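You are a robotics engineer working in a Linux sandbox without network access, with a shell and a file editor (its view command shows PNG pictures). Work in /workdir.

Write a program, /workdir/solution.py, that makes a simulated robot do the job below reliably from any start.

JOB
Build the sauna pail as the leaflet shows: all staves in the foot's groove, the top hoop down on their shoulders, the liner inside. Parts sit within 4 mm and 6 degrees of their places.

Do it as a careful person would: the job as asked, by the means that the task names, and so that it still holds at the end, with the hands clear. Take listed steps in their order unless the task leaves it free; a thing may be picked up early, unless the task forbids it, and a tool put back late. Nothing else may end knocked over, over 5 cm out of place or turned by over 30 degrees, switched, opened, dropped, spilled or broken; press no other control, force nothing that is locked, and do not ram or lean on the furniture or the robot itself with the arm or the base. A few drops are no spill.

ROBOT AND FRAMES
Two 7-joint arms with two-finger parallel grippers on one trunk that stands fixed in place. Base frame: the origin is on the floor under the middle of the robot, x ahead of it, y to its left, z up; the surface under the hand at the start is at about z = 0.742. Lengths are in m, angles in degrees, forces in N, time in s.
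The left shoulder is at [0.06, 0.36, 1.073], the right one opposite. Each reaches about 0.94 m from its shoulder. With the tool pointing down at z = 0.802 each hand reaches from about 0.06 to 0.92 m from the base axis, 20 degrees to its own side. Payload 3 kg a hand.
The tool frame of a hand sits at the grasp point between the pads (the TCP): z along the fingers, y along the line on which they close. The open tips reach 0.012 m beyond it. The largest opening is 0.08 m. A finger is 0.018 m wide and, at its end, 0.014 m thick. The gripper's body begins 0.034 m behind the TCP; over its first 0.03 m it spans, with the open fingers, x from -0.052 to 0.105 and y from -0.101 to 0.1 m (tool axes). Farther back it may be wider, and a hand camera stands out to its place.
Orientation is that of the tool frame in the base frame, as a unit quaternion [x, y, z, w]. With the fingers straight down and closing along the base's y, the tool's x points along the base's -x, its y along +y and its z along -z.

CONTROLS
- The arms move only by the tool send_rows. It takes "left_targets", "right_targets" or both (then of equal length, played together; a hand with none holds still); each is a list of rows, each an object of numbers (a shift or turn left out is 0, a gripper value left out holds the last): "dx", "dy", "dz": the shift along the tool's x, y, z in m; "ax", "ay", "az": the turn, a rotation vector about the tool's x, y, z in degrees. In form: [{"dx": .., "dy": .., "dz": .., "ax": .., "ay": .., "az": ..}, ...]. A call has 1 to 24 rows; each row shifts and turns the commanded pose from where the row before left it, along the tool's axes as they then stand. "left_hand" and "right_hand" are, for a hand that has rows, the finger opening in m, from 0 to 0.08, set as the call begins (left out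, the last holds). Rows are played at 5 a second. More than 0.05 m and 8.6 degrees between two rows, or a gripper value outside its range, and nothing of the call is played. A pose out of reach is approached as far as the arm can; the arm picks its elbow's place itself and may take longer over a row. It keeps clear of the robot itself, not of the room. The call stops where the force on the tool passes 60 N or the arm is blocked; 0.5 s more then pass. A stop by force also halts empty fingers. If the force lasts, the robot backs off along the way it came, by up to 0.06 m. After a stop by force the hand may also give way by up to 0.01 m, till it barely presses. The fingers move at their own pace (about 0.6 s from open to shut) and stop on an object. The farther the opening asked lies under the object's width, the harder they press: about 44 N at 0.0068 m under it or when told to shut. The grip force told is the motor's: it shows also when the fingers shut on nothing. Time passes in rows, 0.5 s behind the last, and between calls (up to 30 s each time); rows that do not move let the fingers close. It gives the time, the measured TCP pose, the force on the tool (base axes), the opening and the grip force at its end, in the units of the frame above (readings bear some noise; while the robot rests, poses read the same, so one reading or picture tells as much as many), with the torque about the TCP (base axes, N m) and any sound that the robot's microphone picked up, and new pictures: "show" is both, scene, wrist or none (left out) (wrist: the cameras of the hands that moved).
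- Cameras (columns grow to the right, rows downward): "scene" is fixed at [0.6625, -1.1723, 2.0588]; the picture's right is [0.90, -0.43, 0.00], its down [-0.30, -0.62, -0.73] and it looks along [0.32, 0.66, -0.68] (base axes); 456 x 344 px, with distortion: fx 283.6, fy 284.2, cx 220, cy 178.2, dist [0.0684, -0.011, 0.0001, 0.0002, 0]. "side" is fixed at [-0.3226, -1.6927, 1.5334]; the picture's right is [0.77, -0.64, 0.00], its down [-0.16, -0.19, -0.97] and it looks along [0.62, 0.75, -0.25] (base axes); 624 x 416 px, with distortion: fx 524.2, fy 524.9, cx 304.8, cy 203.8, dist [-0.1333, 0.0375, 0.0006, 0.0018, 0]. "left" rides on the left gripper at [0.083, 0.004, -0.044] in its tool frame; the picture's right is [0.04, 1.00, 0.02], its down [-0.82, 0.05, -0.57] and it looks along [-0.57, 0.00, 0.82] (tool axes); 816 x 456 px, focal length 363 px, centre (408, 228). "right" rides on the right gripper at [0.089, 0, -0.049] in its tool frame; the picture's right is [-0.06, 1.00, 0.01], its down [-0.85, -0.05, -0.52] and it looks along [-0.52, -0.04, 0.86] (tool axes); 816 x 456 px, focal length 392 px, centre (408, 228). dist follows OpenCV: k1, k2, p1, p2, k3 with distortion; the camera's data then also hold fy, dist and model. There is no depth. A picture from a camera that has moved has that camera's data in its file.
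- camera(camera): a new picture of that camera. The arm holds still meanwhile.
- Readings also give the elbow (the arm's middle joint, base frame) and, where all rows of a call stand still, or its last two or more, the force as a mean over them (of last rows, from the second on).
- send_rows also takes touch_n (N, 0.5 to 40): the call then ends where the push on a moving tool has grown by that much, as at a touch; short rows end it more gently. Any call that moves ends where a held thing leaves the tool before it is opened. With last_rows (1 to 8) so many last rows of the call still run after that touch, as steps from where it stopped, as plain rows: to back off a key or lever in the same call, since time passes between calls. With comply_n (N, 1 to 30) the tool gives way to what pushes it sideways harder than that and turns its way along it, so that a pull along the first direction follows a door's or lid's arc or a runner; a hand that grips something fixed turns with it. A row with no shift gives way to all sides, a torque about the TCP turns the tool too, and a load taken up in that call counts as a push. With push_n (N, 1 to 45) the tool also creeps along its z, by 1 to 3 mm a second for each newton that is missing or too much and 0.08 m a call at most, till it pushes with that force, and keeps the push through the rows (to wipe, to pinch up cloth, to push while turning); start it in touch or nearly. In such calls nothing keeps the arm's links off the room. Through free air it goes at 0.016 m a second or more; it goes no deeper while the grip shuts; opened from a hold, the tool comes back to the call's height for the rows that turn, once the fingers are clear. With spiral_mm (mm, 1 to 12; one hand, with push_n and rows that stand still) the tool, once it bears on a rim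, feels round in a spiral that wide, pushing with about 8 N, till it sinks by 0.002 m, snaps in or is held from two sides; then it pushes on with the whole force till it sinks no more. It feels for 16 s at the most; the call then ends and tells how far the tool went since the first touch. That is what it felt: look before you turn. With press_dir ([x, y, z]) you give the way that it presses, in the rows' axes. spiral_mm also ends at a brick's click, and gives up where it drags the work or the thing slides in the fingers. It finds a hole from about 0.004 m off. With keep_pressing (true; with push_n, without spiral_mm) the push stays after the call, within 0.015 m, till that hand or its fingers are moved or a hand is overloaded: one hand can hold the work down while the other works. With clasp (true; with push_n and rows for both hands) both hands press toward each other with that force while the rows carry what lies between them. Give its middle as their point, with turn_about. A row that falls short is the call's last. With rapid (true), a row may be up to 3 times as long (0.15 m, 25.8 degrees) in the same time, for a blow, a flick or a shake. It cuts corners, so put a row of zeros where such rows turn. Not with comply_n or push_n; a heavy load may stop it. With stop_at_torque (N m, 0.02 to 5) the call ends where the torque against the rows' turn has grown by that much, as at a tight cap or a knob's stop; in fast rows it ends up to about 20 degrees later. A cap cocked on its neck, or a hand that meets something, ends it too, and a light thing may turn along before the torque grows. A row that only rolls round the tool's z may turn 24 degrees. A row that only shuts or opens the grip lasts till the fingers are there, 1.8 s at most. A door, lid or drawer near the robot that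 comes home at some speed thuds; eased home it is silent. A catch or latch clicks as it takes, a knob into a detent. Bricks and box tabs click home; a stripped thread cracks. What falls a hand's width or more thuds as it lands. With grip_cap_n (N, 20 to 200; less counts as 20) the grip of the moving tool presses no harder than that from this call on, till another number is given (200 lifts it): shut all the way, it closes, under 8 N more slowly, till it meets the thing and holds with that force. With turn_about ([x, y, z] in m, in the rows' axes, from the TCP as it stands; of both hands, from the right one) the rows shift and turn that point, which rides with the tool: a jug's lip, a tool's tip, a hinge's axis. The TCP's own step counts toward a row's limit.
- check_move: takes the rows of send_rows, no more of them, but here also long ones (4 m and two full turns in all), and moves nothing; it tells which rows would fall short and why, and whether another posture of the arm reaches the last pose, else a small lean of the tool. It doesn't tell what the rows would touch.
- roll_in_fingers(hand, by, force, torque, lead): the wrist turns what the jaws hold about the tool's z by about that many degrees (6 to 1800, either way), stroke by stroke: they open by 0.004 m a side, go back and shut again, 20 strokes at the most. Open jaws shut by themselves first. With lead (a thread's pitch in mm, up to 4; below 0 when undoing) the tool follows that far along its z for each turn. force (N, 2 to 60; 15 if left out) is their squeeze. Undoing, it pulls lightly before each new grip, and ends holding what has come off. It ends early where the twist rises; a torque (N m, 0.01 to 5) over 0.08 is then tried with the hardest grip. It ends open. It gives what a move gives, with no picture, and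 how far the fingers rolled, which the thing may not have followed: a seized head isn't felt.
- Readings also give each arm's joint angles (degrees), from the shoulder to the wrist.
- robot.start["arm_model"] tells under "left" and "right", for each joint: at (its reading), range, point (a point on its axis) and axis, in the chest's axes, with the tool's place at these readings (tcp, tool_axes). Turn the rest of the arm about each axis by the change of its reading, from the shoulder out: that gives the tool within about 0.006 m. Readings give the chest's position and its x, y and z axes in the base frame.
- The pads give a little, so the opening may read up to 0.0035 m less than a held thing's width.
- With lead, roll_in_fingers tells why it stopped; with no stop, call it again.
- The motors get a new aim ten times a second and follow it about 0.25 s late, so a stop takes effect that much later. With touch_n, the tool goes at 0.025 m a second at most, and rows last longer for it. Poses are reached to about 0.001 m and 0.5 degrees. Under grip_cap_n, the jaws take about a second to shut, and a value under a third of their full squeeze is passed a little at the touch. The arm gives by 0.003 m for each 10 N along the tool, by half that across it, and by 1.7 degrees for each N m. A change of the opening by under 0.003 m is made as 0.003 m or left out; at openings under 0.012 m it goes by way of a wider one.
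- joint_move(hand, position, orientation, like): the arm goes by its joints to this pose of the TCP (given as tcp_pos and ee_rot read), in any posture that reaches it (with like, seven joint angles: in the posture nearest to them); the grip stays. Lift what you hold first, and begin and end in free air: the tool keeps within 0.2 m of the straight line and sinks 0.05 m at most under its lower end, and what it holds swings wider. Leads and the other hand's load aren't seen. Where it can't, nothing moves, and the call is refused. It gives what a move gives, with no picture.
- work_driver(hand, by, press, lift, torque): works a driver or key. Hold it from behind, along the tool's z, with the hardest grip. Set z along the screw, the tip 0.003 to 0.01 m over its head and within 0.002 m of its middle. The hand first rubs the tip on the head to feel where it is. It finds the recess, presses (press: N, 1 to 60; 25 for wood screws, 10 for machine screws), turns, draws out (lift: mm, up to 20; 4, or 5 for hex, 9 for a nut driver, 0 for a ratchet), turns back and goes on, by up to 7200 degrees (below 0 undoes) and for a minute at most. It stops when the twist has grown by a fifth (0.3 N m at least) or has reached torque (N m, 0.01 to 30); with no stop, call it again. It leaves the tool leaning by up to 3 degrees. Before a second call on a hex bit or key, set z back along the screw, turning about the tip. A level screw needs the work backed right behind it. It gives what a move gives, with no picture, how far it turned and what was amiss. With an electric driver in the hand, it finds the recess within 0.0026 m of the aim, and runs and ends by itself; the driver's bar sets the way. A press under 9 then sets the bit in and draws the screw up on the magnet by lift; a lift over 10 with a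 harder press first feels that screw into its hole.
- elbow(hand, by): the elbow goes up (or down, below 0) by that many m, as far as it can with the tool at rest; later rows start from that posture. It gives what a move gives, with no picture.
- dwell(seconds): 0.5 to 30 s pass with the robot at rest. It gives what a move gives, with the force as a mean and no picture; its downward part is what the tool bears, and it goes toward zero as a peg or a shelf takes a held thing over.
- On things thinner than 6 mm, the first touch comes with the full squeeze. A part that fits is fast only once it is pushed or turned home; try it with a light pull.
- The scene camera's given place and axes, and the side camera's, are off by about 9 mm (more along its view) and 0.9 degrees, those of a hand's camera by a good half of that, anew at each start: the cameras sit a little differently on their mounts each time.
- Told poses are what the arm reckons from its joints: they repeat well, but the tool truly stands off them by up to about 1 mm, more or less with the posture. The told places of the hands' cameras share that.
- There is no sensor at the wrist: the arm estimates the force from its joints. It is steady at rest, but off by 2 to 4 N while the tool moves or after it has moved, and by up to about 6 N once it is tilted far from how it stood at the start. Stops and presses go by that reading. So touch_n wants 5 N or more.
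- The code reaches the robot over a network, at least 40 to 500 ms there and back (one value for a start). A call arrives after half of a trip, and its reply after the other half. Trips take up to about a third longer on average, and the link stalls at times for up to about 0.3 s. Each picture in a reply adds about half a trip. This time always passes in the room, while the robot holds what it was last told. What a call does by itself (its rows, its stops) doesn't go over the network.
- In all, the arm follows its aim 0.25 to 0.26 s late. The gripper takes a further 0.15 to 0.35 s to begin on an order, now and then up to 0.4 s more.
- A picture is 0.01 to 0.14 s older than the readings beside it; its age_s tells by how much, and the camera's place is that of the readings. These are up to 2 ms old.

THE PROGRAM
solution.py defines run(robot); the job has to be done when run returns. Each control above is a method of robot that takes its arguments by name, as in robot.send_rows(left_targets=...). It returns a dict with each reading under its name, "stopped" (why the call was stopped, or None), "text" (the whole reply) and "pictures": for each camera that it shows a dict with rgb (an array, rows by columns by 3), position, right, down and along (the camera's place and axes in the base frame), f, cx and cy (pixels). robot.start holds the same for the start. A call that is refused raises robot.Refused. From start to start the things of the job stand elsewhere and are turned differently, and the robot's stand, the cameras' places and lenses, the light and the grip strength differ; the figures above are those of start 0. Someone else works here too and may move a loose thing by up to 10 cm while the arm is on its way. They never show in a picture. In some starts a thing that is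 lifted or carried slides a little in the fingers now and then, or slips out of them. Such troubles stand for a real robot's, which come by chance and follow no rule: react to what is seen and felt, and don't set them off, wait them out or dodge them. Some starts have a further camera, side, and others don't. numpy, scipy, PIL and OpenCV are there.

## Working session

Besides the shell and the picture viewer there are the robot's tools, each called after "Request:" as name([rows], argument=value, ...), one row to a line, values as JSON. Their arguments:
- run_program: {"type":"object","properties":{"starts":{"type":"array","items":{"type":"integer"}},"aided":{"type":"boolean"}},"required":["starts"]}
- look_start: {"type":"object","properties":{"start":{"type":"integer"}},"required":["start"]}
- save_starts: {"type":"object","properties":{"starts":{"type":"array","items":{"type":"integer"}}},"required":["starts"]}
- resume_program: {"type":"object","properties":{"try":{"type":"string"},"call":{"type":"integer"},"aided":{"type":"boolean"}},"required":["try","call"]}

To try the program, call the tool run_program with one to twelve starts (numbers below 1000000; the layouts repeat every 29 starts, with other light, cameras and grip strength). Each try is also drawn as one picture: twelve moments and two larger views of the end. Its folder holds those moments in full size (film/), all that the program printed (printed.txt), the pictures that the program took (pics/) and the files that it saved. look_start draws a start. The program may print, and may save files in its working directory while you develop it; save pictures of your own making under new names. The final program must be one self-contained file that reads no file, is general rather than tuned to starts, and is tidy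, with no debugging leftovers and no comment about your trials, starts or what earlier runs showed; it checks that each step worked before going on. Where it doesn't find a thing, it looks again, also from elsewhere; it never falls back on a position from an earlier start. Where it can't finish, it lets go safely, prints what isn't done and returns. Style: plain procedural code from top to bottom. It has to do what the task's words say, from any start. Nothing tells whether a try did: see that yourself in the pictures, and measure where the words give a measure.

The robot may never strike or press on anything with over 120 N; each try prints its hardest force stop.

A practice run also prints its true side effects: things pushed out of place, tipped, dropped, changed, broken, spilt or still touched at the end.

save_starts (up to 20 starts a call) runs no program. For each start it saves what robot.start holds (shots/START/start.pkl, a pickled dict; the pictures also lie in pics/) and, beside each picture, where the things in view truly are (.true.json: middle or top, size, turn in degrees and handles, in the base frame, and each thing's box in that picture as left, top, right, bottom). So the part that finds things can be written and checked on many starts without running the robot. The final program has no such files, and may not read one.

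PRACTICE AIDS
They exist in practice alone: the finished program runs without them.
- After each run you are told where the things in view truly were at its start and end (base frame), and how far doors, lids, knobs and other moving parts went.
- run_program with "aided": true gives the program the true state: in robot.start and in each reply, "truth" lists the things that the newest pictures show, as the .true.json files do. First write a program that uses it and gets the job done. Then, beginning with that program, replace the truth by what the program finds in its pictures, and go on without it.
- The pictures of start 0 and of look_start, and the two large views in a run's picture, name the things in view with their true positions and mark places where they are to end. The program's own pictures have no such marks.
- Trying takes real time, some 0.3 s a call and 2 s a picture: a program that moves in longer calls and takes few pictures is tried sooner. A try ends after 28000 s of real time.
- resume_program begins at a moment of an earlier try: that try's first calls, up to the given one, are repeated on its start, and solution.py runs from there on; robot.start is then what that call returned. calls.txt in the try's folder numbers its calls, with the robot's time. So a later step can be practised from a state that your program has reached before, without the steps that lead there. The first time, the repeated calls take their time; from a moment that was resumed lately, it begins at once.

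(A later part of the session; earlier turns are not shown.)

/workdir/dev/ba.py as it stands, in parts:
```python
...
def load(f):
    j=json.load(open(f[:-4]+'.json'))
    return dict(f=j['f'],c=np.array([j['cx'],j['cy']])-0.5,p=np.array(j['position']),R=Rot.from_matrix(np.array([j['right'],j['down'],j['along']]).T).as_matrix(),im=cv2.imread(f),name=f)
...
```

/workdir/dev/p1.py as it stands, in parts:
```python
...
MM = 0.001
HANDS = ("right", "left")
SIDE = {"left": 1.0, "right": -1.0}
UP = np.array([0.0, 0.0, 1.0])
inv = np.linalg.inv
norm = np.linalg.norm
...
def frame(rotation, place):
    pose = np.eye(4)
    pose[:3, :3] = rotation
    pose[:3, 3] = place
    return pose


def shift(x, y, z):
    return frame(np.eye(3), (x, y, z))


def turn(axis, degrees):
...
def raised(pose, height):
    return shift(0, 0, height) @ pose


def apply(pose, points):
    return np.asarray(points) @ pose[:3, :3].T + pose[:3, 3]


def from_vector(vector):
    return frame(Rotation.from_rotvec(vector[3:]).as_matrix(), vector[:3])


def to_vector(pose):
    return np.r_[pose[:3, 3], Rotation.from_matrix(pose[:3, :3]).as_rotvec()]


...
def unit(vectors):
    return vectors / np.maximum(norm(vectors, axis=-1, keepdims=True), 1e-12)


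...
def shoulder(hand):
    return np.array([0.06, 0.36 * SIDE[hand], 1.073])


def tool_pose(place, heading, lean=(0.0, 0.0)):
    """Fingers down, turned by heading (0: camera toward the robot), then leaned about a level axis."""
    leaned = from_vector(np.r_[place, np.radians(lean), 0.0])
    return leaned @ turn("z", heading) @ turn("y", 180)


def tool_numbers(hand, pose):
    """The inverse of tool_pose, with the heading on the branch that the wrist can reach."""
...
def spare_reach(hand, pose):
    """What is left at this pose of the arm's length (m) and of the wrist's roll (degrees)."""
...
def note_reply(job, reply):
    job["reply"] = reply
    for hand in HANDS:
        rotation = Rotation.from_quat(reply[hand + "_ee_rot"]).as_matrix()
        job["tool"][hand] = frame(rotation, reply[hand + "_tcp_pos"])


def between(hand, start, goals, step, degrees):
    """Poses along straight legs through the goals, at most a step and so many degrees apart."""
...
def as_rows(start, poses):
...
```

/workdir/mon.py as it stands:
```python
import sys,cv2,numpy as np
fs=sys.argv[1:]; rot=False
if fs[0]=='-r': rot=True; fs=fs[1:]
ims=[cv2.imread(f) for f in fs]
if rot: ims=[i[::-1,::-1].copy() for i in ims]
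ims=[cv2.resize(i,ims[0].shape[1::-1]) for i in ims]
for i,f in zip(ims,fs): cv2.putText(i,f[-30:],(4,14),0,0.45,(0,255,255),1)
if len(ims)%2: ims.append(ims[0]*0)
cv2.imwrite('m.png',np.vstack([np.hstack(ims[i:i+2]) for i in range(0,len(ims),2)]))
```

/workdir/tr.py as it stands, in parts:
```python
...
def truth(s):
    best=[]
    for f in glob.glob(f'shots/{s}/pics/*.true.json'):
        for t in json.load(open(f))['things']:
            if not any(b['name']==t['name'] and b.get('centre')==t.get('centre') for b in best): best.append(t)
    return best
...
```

```bash
cd /workdir
cat > dev/p3.py <<'E'

# ---------------------------------------------------------------- pictures

def make_view(job, camera, picture):
    axes = np.array([picture["right"], picture["down"], picture["along"]], float).T
    image = cv2.GaussianBlur((np.asarray(picture["rgb"], np.float32) / 255 + 0.02) ** 0.7, (0, 0), 0.7)
    smooth = cv2.GaussianBlur(image, (0, 0), 1.0)
    green = (smooth[..., 1] - smooth[..., 0]) / (smooth[..., 1] + smooth[..., 0] + 0.1)
    view = {"camera": camera, "image": image, "green": np.clip((green - 0.02) / 0.04, 0, 1),
            "told": frame(Rotation.from_matrix(axes).as_matrix(), picture["position"]),
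            "focal": np.array([picture["f"], picture.get("fy", picture["f"])]),
            "centre": np.array([picture["cx"], picture["cy"]]) - 0.5, "dist": picture.get("dist")}
    if camera in HANDS:
        view["tool"] = job["tool"][camera]
        view["opening"] = job["reply"][camera + "_gripper_width"]
    return view


def eye_of(job, view):
    return view["told"] @ job["correction"].get(view["camera"], np.eye(4))


def project(job, view, points, border=3):
    """Pixels of points in the base frame, and which of them are in the picture."""
    local = apply(inv(eye_of(job, view)), points)
    flat = local[..., :2] / np.maximum(local[..., 2:], 0.01)
    if view["dist"] is not None:
        square = np.minimum((flat ** 2).sum(-1, keepdims=True), 2.0)
        flat = flat * (1 + view["dist"][0] * square + view["dist"][1] * square ** 2)
    pixels = flat * view["focal"] + view["centre"]
    last = np.array(view["image"].shape[1::-1]) - 1
    return pixels, (local[..., 2] > 0.02) & ((pixels >= border) & (pixels <= last - border)).all(-1)


def look_up(layer, pixels):
    columns = np.clip(pixels[..., 0] + 0.5, 0, layer.shape[1] - 1).astype(int)
    return layer[np.clip(pixels[..., 1] + 0.5, 0, layer.shape[0] - 1).astype(int), columns]


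def find_board(job, views):
    """A rough pose of the foot from the green work board, or None."""
    xs, ys = np.arange(0.2, 1.4, 0.005), np.arange(-1.1, 1.1, 0.005)
    points = np.stack(np.broadcast_arrays(xs[:, None], ys[None, :], BENCH_HEIGHT + 0.012), -1)
    green, seen = np.zeros(points.shape[:2]), np.zeros(points.shape[:2])
    for view in views:
        pixels, inside = project(job, view, points)
        green += inside * look_up(view["green"], pixels)
        seen += inside
    green = (green / np.maximum(seen, 1)).astype(np.float32)
    ahead, left = np.mgrid[-55:56, -95:96] * 0.005
    best, pose = 0.15, None
    for yaw in np.arange(-30, 30.1, 1.5):
        depth, width = np.abs(np.tensordot(turn("z", -yaw)[:2, :2], [ahead, left], 1))
        board = (depth < 0.135) & (width < 0.366)
        around = (depth < 0.185) & (width < 0.416) & ~board
        match = cv2.filter2D(green, -1, board / board.sum() - around / around.sum(), borderType=cv2.BORDER_CONSTANT)
        if match.max() > best:
            best = match.max()
            pose = shift(*points[np.unravel_index(match.argmax(), match.shape)]) @ turn("z", yaw - 90) @ shift(0, 0.019, 0)
    return pose

E
sed -i 's/^UP = np.array/BENCH_HEIGHT = 0.742\nUP = np.array/' dev/p1.py
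cat dev/p1.py dev/p2.py dev/p3.py > lib.py; cat > t1.py <<'E'
from lib import *
from tr import *
for s in range(19):
    d=pickle.load(open(f'shots/{s}/start.pkl','rb')); job=dict(tool={},correction={}); note_reply(job,d)
    V=[make_view(job,c,p) for c,p in d['pictures'].items()]
    T=truth(s); b=[t for t in T if 'foot' in t['name']]
    o=[]
    for vs in (V,V[:3],V[:1],V[1:3]):
        P=find_board(job,vs)
        if P is None: o.append(None); continue
        if vs is V: F=shift(*b[0]['centre'])@turn('z',b[0]['yaw']) if b else P
        v=to_vector(inv(F)@P); o.append([round(v[0]*1e3),round(v[1]*1e3),round(np.degrees(v[5]))])
    print(s,bool(b),o,[(np.round((inv(job['tool'][h])@V[i]['told'])[:3,3]*1e3).tolist(),round(np.degrees(np.arccos(-V[i]['told'][2,2])))) for i,h in((1,'right'),(2,'left'))])
E
python3 t1.py
```

```text
0 True [[19, 1, 0], [13, 5, 0], [80, 3, -1], [8, 4, 0]] [([88.0, -1.0, -50.0], 31), ([83.0, 3.0, -44.0], 35)]
1 True [[-9, -17, -1], [-9, -12, 0], [-16, -21, 1], [-8, -7, 0]] [([82.0, -5.0, -45.0], 38), ([83.0, 0.0, -43.0], 33)]
2 False [[0, 0, 0], [0, 0, 0], [1, -5, 0], [0, 0, 0]] [([83.0, 3.0, -46.0], 37), ([90.0, -7.0, -47.0], 32)]
3 False [[0, 0, 0], [1, -5, 0], [21, -7, 0], [0, 0, 0]] [([84.0, -4.0, -48.0], 34), ([91.0, -4.0, -43.0], 37)]
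4 True [[-1, -23, 0], [-16, -25, 0], [-20, -41, 3], [2, 13, 1]] [([88.0, -1.0, -48.0], 30), ([86.0, 3.0, -48.0], 32)]
5 True [[-1, 2, 0], [-1, 2, 0], [13, 9, -2], [5, -8, 0]] [([91.0, 2.0, -45.0], 33), ([91.0, -4.0, -49.0], 38)]
6 True [[-2, -1, 0], [-6, 5, 0], [-8, 25, 0], [-7, 0, 0]] [([92.0, 2.0, -45.0], 31), ([88.0, 5.0, -47.0], 35)]
7 True [[4, 6, -1], [4, 6, -1], [-30, 9, -2], [9, 5, -1]] [([93.0, -3.0, -49.0], 32), ([87.0, -3.0, -45.0], 33)]
8 False [[0, 0, 0], [5, 6, -2], [-5, 4, -2], [30, 25, 3]] [([86.0, 0.0, -46.0], 31), ([91.0, -6.0, -47.0], 33)]
9 True [[7, -9, 1], [17, -11, 1], [21, -22, -1], [-7, -6, 1]] [([86.0, 3.0, -48.0], 33), ([87.0, 2.0, -49.0], 36)]
10 False [[0, 0, 0], [-10, -2, 0], [3, -10, -2], [-10, -2, 0]] [([90.0, 2.0, -44.0], 33), ([89.0, 3.0, -49.0], 31)]
11 True [[-10, 1, 0], [-10, 1, 0], [25, -19, 1], [-10, 1, 0]] [([92.0, -1.0, -47.0], 32), ([89.0, -5.0, -48.0], 32)]
12 True [[31, -16, 1], [12, -12, 0], [36, -16, 1], [11, -2, 1]] [([90.0, 1.0, -46.0], 34), ([91.0, -2.0, -47.0], 30)]
13 True [[8, 10, 0], [13, 11, 2], [61, 33, 3], [13, 6, 2]] [([89.0, -4.0, -46.0], 37), ([88.0, -1.0, -47.0], 38)]
14 True [[4, 1, 1], [8, 7, 0], [42, 15, 0], [4, 1, 1]] [([85.0, -1.0, -46.0], 33), ([90.0, -0.0, -49.0], 30)]
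15 True [[1, 4, 0], [-20, 4, 0], [-45, -17, -2], [1, 4, 0]] [([84.0, 1.0, -44.0], 32), ([90.0, -5.0, -45.0], 32)]
16 True [[-1, -2, 0], [-2, -7, -1], [3, -8, 0], [-1, -2, -1]] [([94.0, 2.0, -48.0], 31), ([90.0, -2.0, -48.0], 39)]
17 False [[0, 0, 0], [0, 0, 0], [3, 20, 0], [-1, -5, 0]] [([84.0, 4.0, -44.0], 38), ([85.0, 2.0, -45.0], 29)]
18 True [[6, -19, 0], [7, -23, 0], [-2, -35, 0], [4, -9, 0]] [([83.0, 2.0, -47.0], 39), ([89.0, -5.0, -46.0], 32)]
```

```bash
cd /workdir; cat >> dev/p1.py <<'E'

def move(job, hand, goals, step=0.04, degrees=8.0, opening=None, touch=None, loaded=False):
    """Play straight legs through the goals. False if the arm was stopped or fell short.

    Rows count from the commanded pose, which is not told. It is kept in job["aim"] and drawn
    toward the measured pose, except where the hand may be loaded and so stands off it.
    """
    start = job["aim"][hand]
    rows = as_rows(start, between(hand, start, goals, step, degrees))
    options = {} if touch is None else {"touch_n": touch}
    if opening is not None:
        options[hand + "_hand"] = float(np.clip(opening, 0, 0.08))
    for first in range(0, len(rows), 24):
        note_reply(job, job["robot"].send_rows(**{hand + "_targets": rows[first:first + 24]}, **options))
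        if job["reply"]["stopped"]:
            job["aim"][hand] = job["tool"][hand]
            return False
    lag = to_vector(inv(goals[-1]) @ job["tool"][hand])
    arrived = norm(lag[:3]) < (0.012 if loaded else 0.005) and norm(lag[3:]) < 0.05
    share = 0.0 if loaded and arrived else 0.3 if norm(lag[:3]) < 0.0013 and arrived else 1.0
    job["aim"][hand] = goals[-1] @ from_vector(share * lag)
    return arrived


def set_fingers(job, hand, opening):
    reply = job["robot"].send_rows(**{hand + "_targets": [{"dz": 0.0}], hand + "_hand": float(np.clip(opening, 0, 0.08))})
    note_reply(job, reply)
    return reply[hand + "_gripper_width"]


def within_reach(hand, pose, height):
    """This pose at the given height, drawn toward the shoulder and rolled back as far as needed."""
    numbers = tool_numbers(hand, pose)
    numbers[2] = height
    for _ in range(200):
        pose = tool_pose(numbers[:3], numbers[3], numbers[4:])
        length, roll = spare_reach(hand, pose)
        out = (numbers[:3] - shoulder(hand))[:2]
        if length < 0.008:
            numbers[:2] -= 0.003 * unit(out)
        elif roll < 0:
            numbers[3] += 2 * np.sign(np.degrees(np.arctan2(out[1], out[0])) + 45 - numbers[3])
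        else:
            break
    return pose

E
cat > dev/p5.py <<'E'

# ---------------------------------------------------------------- looking around

def board_heading(job):
    return np.degrees(np.arctan2(job["board"][1, 1], job["board"][0, 1]))


def travel(job, hand, goal, opening=None):
    """Take the empty hand to the goal, over the top of everything on the board."""
    here = job["aim"][hand]
    height = job["board"][2, 3] + TRAVEL_HEIGHT
    if here[2, 3] < height - 0.003:
        move(job, hand, [within_reach(hand, here, height)])
    legs = [within_reach(hand, goal, height), goal] if goal[2, 3] < height - 0.003 else [goal]
    return move(job, hand, legs, opening=opening) or move(job, hand, legs, opening=opening)


def park(job, hand):
    place = (0.38, job["board"][1, 3] + 0.42 * SIDE[hand], job["board"][2, 3] + 0.32)
    travel(job, hand, tool_pose(place, 0), opening=0.08)
    job["parked"].add(hand)


def take_turn(job, hand):
    """Only one hand is over the board at a time."""
    for other in set(HANDS) - {hand} - job["parked"]:
        park(job, other)
    job["parked"].discard(hand)


def snap(job, hand):
    return make_view(job, hand, job["robot"].camera(camera=hand)["pictures"][hand])


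def look_at(job, hand, target, heading, slant=30, height=0.0):
    """A view of the target from a heading on the board, with the line of sight at a slant from plumb."""
    mount = job["mount"][hand]
    lean = np.clip(slant - np.degrees(np.arccos(mount[2, 2])), -20, 20)
    pose = tool_pose((0, 0, 0), board_heading(job) + heading) @ turn("y", -lean)
    height += job["board"][2, 3] + TRAVEL_HEIGHT
    eye = raised(pose, height) @ mount
    place = target - eye[:3, 3] - eye[:3, 2] * (target[2] - eye[2, 3]) / eye[2, 2]
    take_turn(job, hand)
    travel(job, hand, within_reach(hand, shift(*place) @ pose, height), opening=0.08)
    return snap(job, hand)


def survey(job, hand):
    """Views of the foot and of this hand's half of the board, varied enough to calibrate its camera."""
    views = []
    for out, depth, heading, slant, height in ((140, -20, -75, 22, 0.0), (60, -10, -35, 42, 0.02), (130, -10, 0, 25, 0.07),
                                               (300, -10, 0, 35, 0.0), (260, -20, 50, 18, 0.05), (110, -20, 90, 45, 0.0)):
        target = apply(job["board"], np.array([-SIDE[hand] * out, depth, 50]) * MM)
        views.append(look_at(job, hand, target, -SIDE[hand] * heading, slant, height))
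    return views

E
sed -i 's/^BENCH_HEIGHT = 0.742/BENCH_HEIGHT = 0.742\nTRAVEL_HEIGHT = 0.225/' dev/p1.py
cat > dev/x4.py <<'E'
import pickle
LOG=[]
_mv=make_view
def make_view(job,camera,picture):
    v=_mv(job,camera,picture)
    LOG.append(dict(camera=camera,picture=picture,tool=dict(job['tool']),reply={k:x for k,x in job['reply'].items() if k!='pictures'}))
    return v
def run(robot):
    job=dict(robot=robot,tool={},mount={},correction={},parked=set()); note_reply(job,robot.start); job['aim']=dict(job['tool'])
    V={c:make_view(job,c,p) for c,p in robot.start['pictures'].items()}
    for h in HANDS: job['mount'][h]=inv(job['tool'][h])@V[h]['told']
    job['board']=find_board(job,V.values())
    for h in HANDS: survey(job,h)
    pickle.dump(LOG,open('views.pkl','wb'))
E
cat dev/p1.py dev/p2.py dev/p3.py dev/p5.py dev/x4.py > solution.py
```

```text
(no output)
```

Request:
run_program(starts=[0,2,7,10,12,13,16,18], aided=true)

```text
start 0: the program ran to its end; ended at 34 s after 26 calls; force stops 0; side effects: none; picture: runs/011_start0/film.png
truly, at the start (base frame, m): long handle stave middle [0.755, -0.128, 0.839], turned 93.0 degrees; pail stave middle [0.826, -0.418, 0.806], turned -104.0 degrees; pail stave middle [0.761, -0.417, 0.806], turned -113.0 degrees; pail stave middle [0.725, -0.397, 0.806], turned 79.0 degrees; pail stave middle [0.903, -0.147, 0.806], turned -101.0 degrees; pail stave middle [0.716, -0.111, 0.806], turned 79.0 degrees; pail stave middle [0.662, -0.385, 0.806], turned -101.0 degrees; pail stave middle [0.821, -0.123, 0.806], turned 82.0 degrees; copper top hoop middle [0.813, 0.069, 0.762], turned 86.0 degrees; black pail liner middle [0.651, -0.575, 0.804], turned -40.0 degrees; pail foot middle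 [0.801, -0.27, 0.768], turned -101.0 degrees; pail work board middle [0.783, -0.266, 0.756], turned -101.0 degrees
truly, at the end (base frame, m): long handle stave middle [0.755, -0.128, 0.839], turned 93.0 degrees; pail stave middle [0.826, -0.418, 0.806], turned -104.0 degrees; pail stave middle [0.761, -0.417, 0.806], turned -113.0 degrees; pail stave middle [0.725, -0.397, 0.806], turned 79.0 degrees; pail stave middle [0.903, -0.147, 0.806], turned -101.0 degrees; pail stave middle [0.716, -0.111, 0.806], turned 79.0 degrees; pail stave middle [0.662, -0.385, 0.806], turned -101.0 degrees; pail stave middle [0.821, -0.123, 0.806], turned 82.0 degrees; copper top hoop middle [0.813, 0.069, 0.762], turned 86.0 degrees; black pail liner middle [0.651, -0.575, 0.804], turned -40.0 degrees; pail foot middle [0.801, -0.27, 0.768], turned -101.0 degrees; pail work board middle [0.783, -0.266, 0.756], turned -101.0 degrees; folded blue t-shirt middle [0.589, -0.946, 0.773], turned -100.0 degrees; pail leaflet middle [1.147, -0.213, 0.874], turned -106.0 degrees

start 2: the program ran to its end; ended at 44 s after 26 calls; force stops 0; side effects: none; picture: runs/011_start2/film.png
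truly, at the start (base frame, m): long handle stave middle [0.727, 0.03, 0.832], turned 75.0 degrees; pail stave middle [0.845, -0.298, 0.798], turned -105.0 degrees; pail stave middle [0.754, -0.277, 0.798], turned -106.0 degrees; pail stave middle [0.721, -0.253, 0.798], turned 75.0 degrees; pail stave middle [0.655, -0.249, 0.798], turned 75.0 degrees; pail stave middle [0.837, 0.007, 0.798], turned -111.0 degrees; pail stave middle [0.79, 0.013, 0.798], turned -105.0 degrees; pail stave middle [0.896, -0.02, 0.798], turned -97.0 degrees; copper top hoop middle [0.883, 0.226, 0.752], turned -123.0 degrees; black pail liner middle [0.625, -0.391, 0.796], turned -88.0 degrees
truly, at the end (base frame, m): long handle stave middle [0.727, 0.03, 0.832], turned 75.0 degrees; pail stave middle [0.845, -0.298, 0.798], turned -105.0 degrees; pail stave middle [0.754, -0.277, 0.798], turned -106.0 degrees; pail stave middle [0.721, -0.253, 0.798], turned 75.0 degrees; pail stave middle [0.655, -0.249, 0.798], turned 75.0 degrees; pail stave middle [0.837, 0.007, 0.798], turned -111.0 degrees; pail stave middle [0.79, 0.013, 0.798], turned -105.0 degrees; pail stave middle [0.896, -0.02, 0.798], turned -97.0 degrees; copper top hoop middle [0.883, 0.226, 0.752], turned -123.0 degrees; black pail liner middle [0.625, -0.391, 0.796], turned -88.0 degrees; pail foot middle [0.805, -0.139, 0.758], turned -105.0 degrees; pail work board middle [0.786, -0.134, 0.746], turned -105.0 degrees; pail leaflet middle [1.105, -0.149, 0.864], turned -121.0 degrees; folded blue t-shirt middle [0.551, -0.801, 0.763], turned -103.0 degrees; folded yellow t-shirt middle [0.562, -0.8, 0.741], turned -106.0 degrees

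start 7: the program ran to its end; ended at 43 s after 26 calls; force stops 0; side effects: none; picture: runs/011_start7/film.png
truly, at the start (base frame, m): long handle stave middle [0.583, 0.184, 0.838], turned -79.0 degrees; pail stave middle [0.664, 0.186, 0.806], turned 103.0 degrees; pail stave middle [0.784, -0.061, 0.806], turned -77.0 degrees; pail stave middle [0.725, -0.075, 0.806], turned 103.0 degrees; pail stave middle [0.671, -0.111, 0.806], turned 103.0 degrees; pail stave middle [0.818, -0.059, 0.806], turned 95.0 degrees; pail stave middle [0.783, 0.214, 0.806], turned 103.0 degrees; pail stave middle [0.724, 0.2, 0.806], turned -77.0 degrees; copper top hoop middle [0.629, 0.396, 0.764], turned -156.0 degrees; black pail liner middle [0.807, -0.264, 0.805], turned -95.0 degrees; pail foot middle [0.742, 0.067, 0.769], turned -77.0 degrees; pail work board middle [0.724, 0.063, 0.758], turned -77.0 degrees
truly, at the end (base frame, m): long handle stave middle [0.583, 0.184, 0.838], turned -79.0 degrees; pail stave middle [0.664, 0.186, 0.806], turned 103.0 degrees; pail stave middle [0.784, -0.061, 0.806], turned -77.0 degrees; pail stave middle [0.725, -0.075, 0.806], turned 103.0 degrees; pail stave middle [0.671, -0.111, 0.806], turned 103.0 degrees; pail stave middle [0.818, -0.059, 0.806], turned 95.0 degrees; pail stave middle [0.783, 0.214, 0.806], turned 103.0 degrees; pail stave middle [0.724, 0.2, 0.806], turned -77.0 degrees; copper top hoop middle [0.629, 0.396, 0.764], turned -156.0 degrees; black pail liner middle [0.807, -0.264, 0.805], turned -95.0 degrees; pail foot middle [0.742, 0.067, 0.769], turned -77.0 degrees; pail work board middle [0.724, 0.063, 0.758], turned -77.0 degrees

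start 10: the program ran to its end; ended at 36 s after 26 calls; force stops 0; side effects: none; picture: runs/011_start10/film.png
truly, at the start (base frame, m): long handle stave middle [0.629, -0.467, 0.828], turned -103.0 degrees; pail stave middle [0.753, -0.503, 0.795], turned 81.0 degrees; pail stave middle [0.712, -0.491, 0.795], turned -104.0 degrees; pail stave middle [0.84, -0.233, 0.795], turned 76.0 degrees; pail stave middle [0.567, -0.447, 0.795], turned 67.0 degrees; pail stave middle [0.653, -0.187, 0.795], turned 76.0 degrees; pail stave middle [0.716, -0.202, 0.795], turned 76.0 degrees; pail stave middle [0.778, -0.217, 0.795], turned 76.0 degrees; copper top hoop middle [0.837, -0.006, 0.751], turned 6.0 degrees; black pail liner middle [0.668, -0.641, 0.793], turned -18.0 degrees
truly, at the end (base frame, m): long handle stave middle [0.629, -0.467, 0.828], turned -103.0 degrees; pail stave middle [0.753, -0.503, 0.795], turned 81.0 degrees; pail stave middle [0.712, -0.491, 0.795], turned -104.0 degrees; pail stave middle [0.84, -0.233, 0.795], turned 76.0 degrees; pail stave middle [0.567, -0.447, 0.795], turned 67.0 degrees; pail stave middle [0.653, -0.187, 0.795], turned 76.0 degrees; pail stave middle [0.716, -0.202, 0.795], turned 76.0 degrees; pail stave middle [0.778, -0.217, 0.795], turned 76.0 degrees; copper top hoop middle [0.837, -0.006, 0.751], turned 6.0 degrees; black pail liner middle [0.668, -0.641, 0.793], turned -18.0 degrees; pail foot middle [0.733, -0.351, 0.756], turned -104.0 degrees; pail work board middle [0.714, -0.347, 0.745], turned -104.0 degrees; folded blue t-shirt middle [0.49, -1.018, 0.761], turned -102.0 degrees; folded yellow t-shirt middle [0.501, -1.016, 0.74], turned -105.0 degrees

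start 12: the program ran to its end; ended at 38 s after 26 calls; force stops 0; side effects: none; picture: runs/011_start12/film.png
truly, at the start (base frame, m): long handle stave middle [0.698, -0.076, 0.831], turned 89.0 degrees; pail stave middle [0.857, -0.348, 0.799], turned -99.0 degrees; pail stave middle [0.795, -0.352, 0.799], turned -85.0 degrees; pail stave middle [0.735, -0.334, 0.799], turned 92.0 degrees; pail stave middle [0.693, -0.318, 0.799], turned 85.0 degrees; pail stave middle [0.861, -0.07, 0.799], turned -105.0 degrees; pail stave middle [0.738, -0.089, 0.799], turned 106.0 degrees; pail stave middle [0.822, -0.079, 0.799], turned -92.0 degrees; copper top hoop middle [0.707, 0.122, 0.753], turned 49.0 degrees; black pail liner middle [0.885, -0.501, 0.797], turned -3.0 degrees; pail foot middle [0.806, -0.214, 0.761], turned -91.0 degrees; pail work board middle [0.788, -0.213, 0.75], turned -91.0 degrees
truly, at the end (base frame, m): long handle stave middle [0.698, -0.076, 0.831], turned 89.0 degrees; pail stave middle [0.857, -0.348, 0.799], turned -99.0 degrees; pail stave middle [0.795, -0.352, 0.799], turned -85.0 degrees; pail stave middle [0.735, -0.334, 0.799], turned 92.0 degrees; pail stave middle [0.693, -0.318, 0.799], turned 85.0 degrees; pail stave middle [0.861, -0.07, 0.799], turned -105.0 degrees; pail stave middle [0.738, -0.089, 0.799], turned 106.0 degrees; pail stave middle [0.822, -0.079, 0.799], turned -92.0 degrees; copper top hoop middle [0.707, 0.122, 0.753], turned 49.0 degrees; black pail liner middle [0.885, -0.501, 0.797], turned -3.0 degrees; pail foot middle [0.806, -0.214, 0.761], turned -91.0 degrees; pail work board middle [0.788, -0.213, 0.75], turned -91.0 degrees; pail leaflet middle [1.056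, -0.131, 0.869], turned -89.0 degrees

start 13: the program ran to its end; ended at 35 s after 26 calls; force stops 0; side effects: none; picture: runs/011_start13/film.png
truly, at the start (base frame, m): long handle stave middle [0.716, -0.004, 0.84], turned 87.0 degrees; pail stave middle [0.84, -0.01, 0.808], turned 87.0 degrees; pail stave middle [0.765, -0.278, 0.808], turned -93.0 degrees; pail stave middle [0.68, -0.264, 0.808], turned 78.0 degrees; pail stave middle [0.618, -0.27, 0.808], turned 106.0 degrees; pail stave middle [0.655, -0.001, 0.808], turned 87.0 degrees; pail stave middle [0.827, -0.281, 0.808], turned 87.0 degrees; pail stave middle [0.778, -0.007, 0.808], turned -93.0 degrees; copper top hoop middle [0.855, 0.19, 0.762], turned -68.0 degrees; black pail liner middle [0.738, -0.443, 0.806], turned -73.0 degrees; pail foot middle [0.759, -0.142, 0.771], turned -93.0 degrees; pail work board middle [0.741, -0.141, 0.76], turned -93.0 degrees
truly, at the end (base frame, m): long handle stave middle [0.716, -0.004, 0.84], turned 87.0 degrees; pail stave middle [0.84, -0.01, 0.808], turned 87.0 degrees; pail stave middle [0.765, -0.278, 0.808], turned -93.0 degrees; pail stave middle [0.68, -0.264, 0.808], turned 78.0 degrees; pail stave middle [0.618, -0.27, 0.808], turned 106.0 degrees; pail stave middle [0.655, -0.001, 0.808], turned 87.0 degrees; pail stave middle [0.827, -0.281, 0.808], turned 87.0 degrees; pail stave middle [0.778, -0.007, 0.808], turned -93.0 degrees; copper top hoop middle [0.855, 0.19, 0.762], turned -68.0 degrees; black pail liner middle [0.738, -0.443, 0.806], turned -73.0 degrees; pail foot middle [0.759, -0.142, 0.771], turned -93.0 degrees; pail work board middle [0.741, -0.141, 0.76], turned -93.0 degrees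; pail leaflet middle [1.053, -0.099, 0.878], turned -91.0 degrees

start 16: the program ran to its end; ended at 42 s after 26 calls; force stops 0; side effects: none; picture: runs/011_start16/film.png
truly, at the start (base frame, m): long handle stave middle [0.704, 0.149, 0.84], turned -81.0 degrees; pail stave middle [0.873, -0.112, 0.807], turned -81.0 degrees; pail stave middle [0.81, -0.121, 0.807], turned -81.0 degrees; pail stave middle [0.719, -0.13, 0.807], turned 111.0 degrees; pail stave middle [0.682, -0.14, 0.807], turned 99.0 degrees; pail stave middle [0.64, 0.14, 0.807], turned -82.0 degrees; pail stave middle [0.831, 0.168, 0.807], turned 99.0 degrees; pail stave middle [0.742, 0.172, 0.807], turned -68.0 degrees; copper top hoop middle [0.602, 0.293, 0.762], turned -104.0 degrees; black pail liner middle [0.924, -0.201, 0.805], turned -100.0 degrees; pail foot middle [0.776, 0.017, 0.768], turned -81.0 degrees; pail work board middle [0.757, 0.014, 0.756], turned -81.0 degrees
truly, at the end (base frame, m): long handle stave middle [0.704, 0.149, 0.84], turned -81.0 degrees; pail stave middle [0.873, -0.112, 0.807], turned -81.0 degrees; pail stave middle [0.81, -0.121, 0.807], turned -81.0 degrees; pail stave middle [0.719, -0.13, 0.807], turned 111.0 degrees; pail stave middle [0.682, -0.14, 0.807], turned 99.0 degrees; pail stave middle [0.64, 0.14, 0.807], turned -82.0 degrees; pail stave middle [0.831, 0.168, 0.807], turned 99.0 degrees; pail stave middle [0.742, 0.172, 0.807], turned -68.0 degrees; copper top hoop middle [0.602, 0.293, 0.762], turned -104.0 degrees; black pail liner middle [0.924, -0.201, 0.805], turned -100.0 degrees; pail foot middle [0.776, 0.017, 0.768], turned -81.0 degrees; pail work board middle [0.757, 0.014,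 0.756], turned -81.0 degrees; pail leaflet middle [1.05, 0.107, 0.874], turned -82.0 degrees

start 18: the program ran to its end; ended at 49 s after 26 calls; force stops 0; side effects: none; picture: runs/011_start18/film.png
truly, at the start (base frame, m): long handle stave middle [0.767, -0.062, 0.829], turned 81.0 degrees; pail stave middle [0.809, -0.337, 0.796], turned 94.0 degrees; pail stave middle [0.698, -0.334, 0.796], turned -84.0 degrees; pail stave middle [0.659, -0.331, 0.796], turned 83.0 degrees; pail stave middle [0.574, -0.315, 0.796], turned 93.0 degrees; pail stave middle [0.619, -0.041, 0.796], turned 77.0 degrees; pail stave middle [0.81, -0.051, 0.796], turned 74.0 degrees; pail stave middle [0.704, -0.051, 0.796], turned 81.0 degrees; copper top hoop middle [0.832, 0.126, 0.751], turned 92.0 degrees; black pail liner middle [0.579, -0.484, 0.794], turned 79.0 degrees; pail foot middle [0.733, -0.2, 0.757], turned -99.0 degrees; pail work board middle [0.713, -0.196, 0.745], turned -99.0 degrees
truly, at the end (base frame, m): long handle stave middle [0.767, -0.062, 0.829], turned 81.0 degrees; pail stave middle [0.809, -0.337, 0.796], turned 94.0 degrees; pail stave middle [0.698, -0.334, 0.796], turned -84.0 degrees; pail stave middle [0.659, -0.331, 0.796], turned 83.0 degrees; pail stave middle [0.574, -0.315, 0.796], turned 93.0 degrees; pail stave middle [0.619, -0.041, 0.796], turned 77.0 degrees; pail stave middle [0.81, -0.051, 0.796], turned 74.0 degrees; pail stave middle [0.704, -0.051, 0.796], turned 81.0 degrees; copper top hoop middle [0.832, 0.126, 0.751], turned 92.0 degrees; black pail liner middle [0.579, -0.484, 0.794], turned 79.0 degrees; pail foot middle [0.733, -0.2, 0.757], turned -99.0 degrees; pail work board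 middle [0.713, -0.196, 0.745], turned -99.0 degrees; pail leaflet middle [1.018, -0.173, 0.863], turned -102.0 degrees; folded blue t-shirt middle [0.543, -0.883, 0.761], turned -98.0 degrees
```

```bash
cd /workdir; d=$(ls -d runs/*start12); ls $d; python3 mon.py -r $(ls $d/pics/*t.png | tail -12); python3 -c "
import cv2,numpy as np
i=cv2.imread('m.png'); i=np.hstack([i[:456*3],i[456*3:]]); cv2.imwrite('m.png',cv2.resize(i,None,fx=.55,fy=.55,interpolation=cv2.INTER_AREA))"
```

```text
calls.txt
film
film.png
pics
printed.txt
solution.py
views.pkl
```

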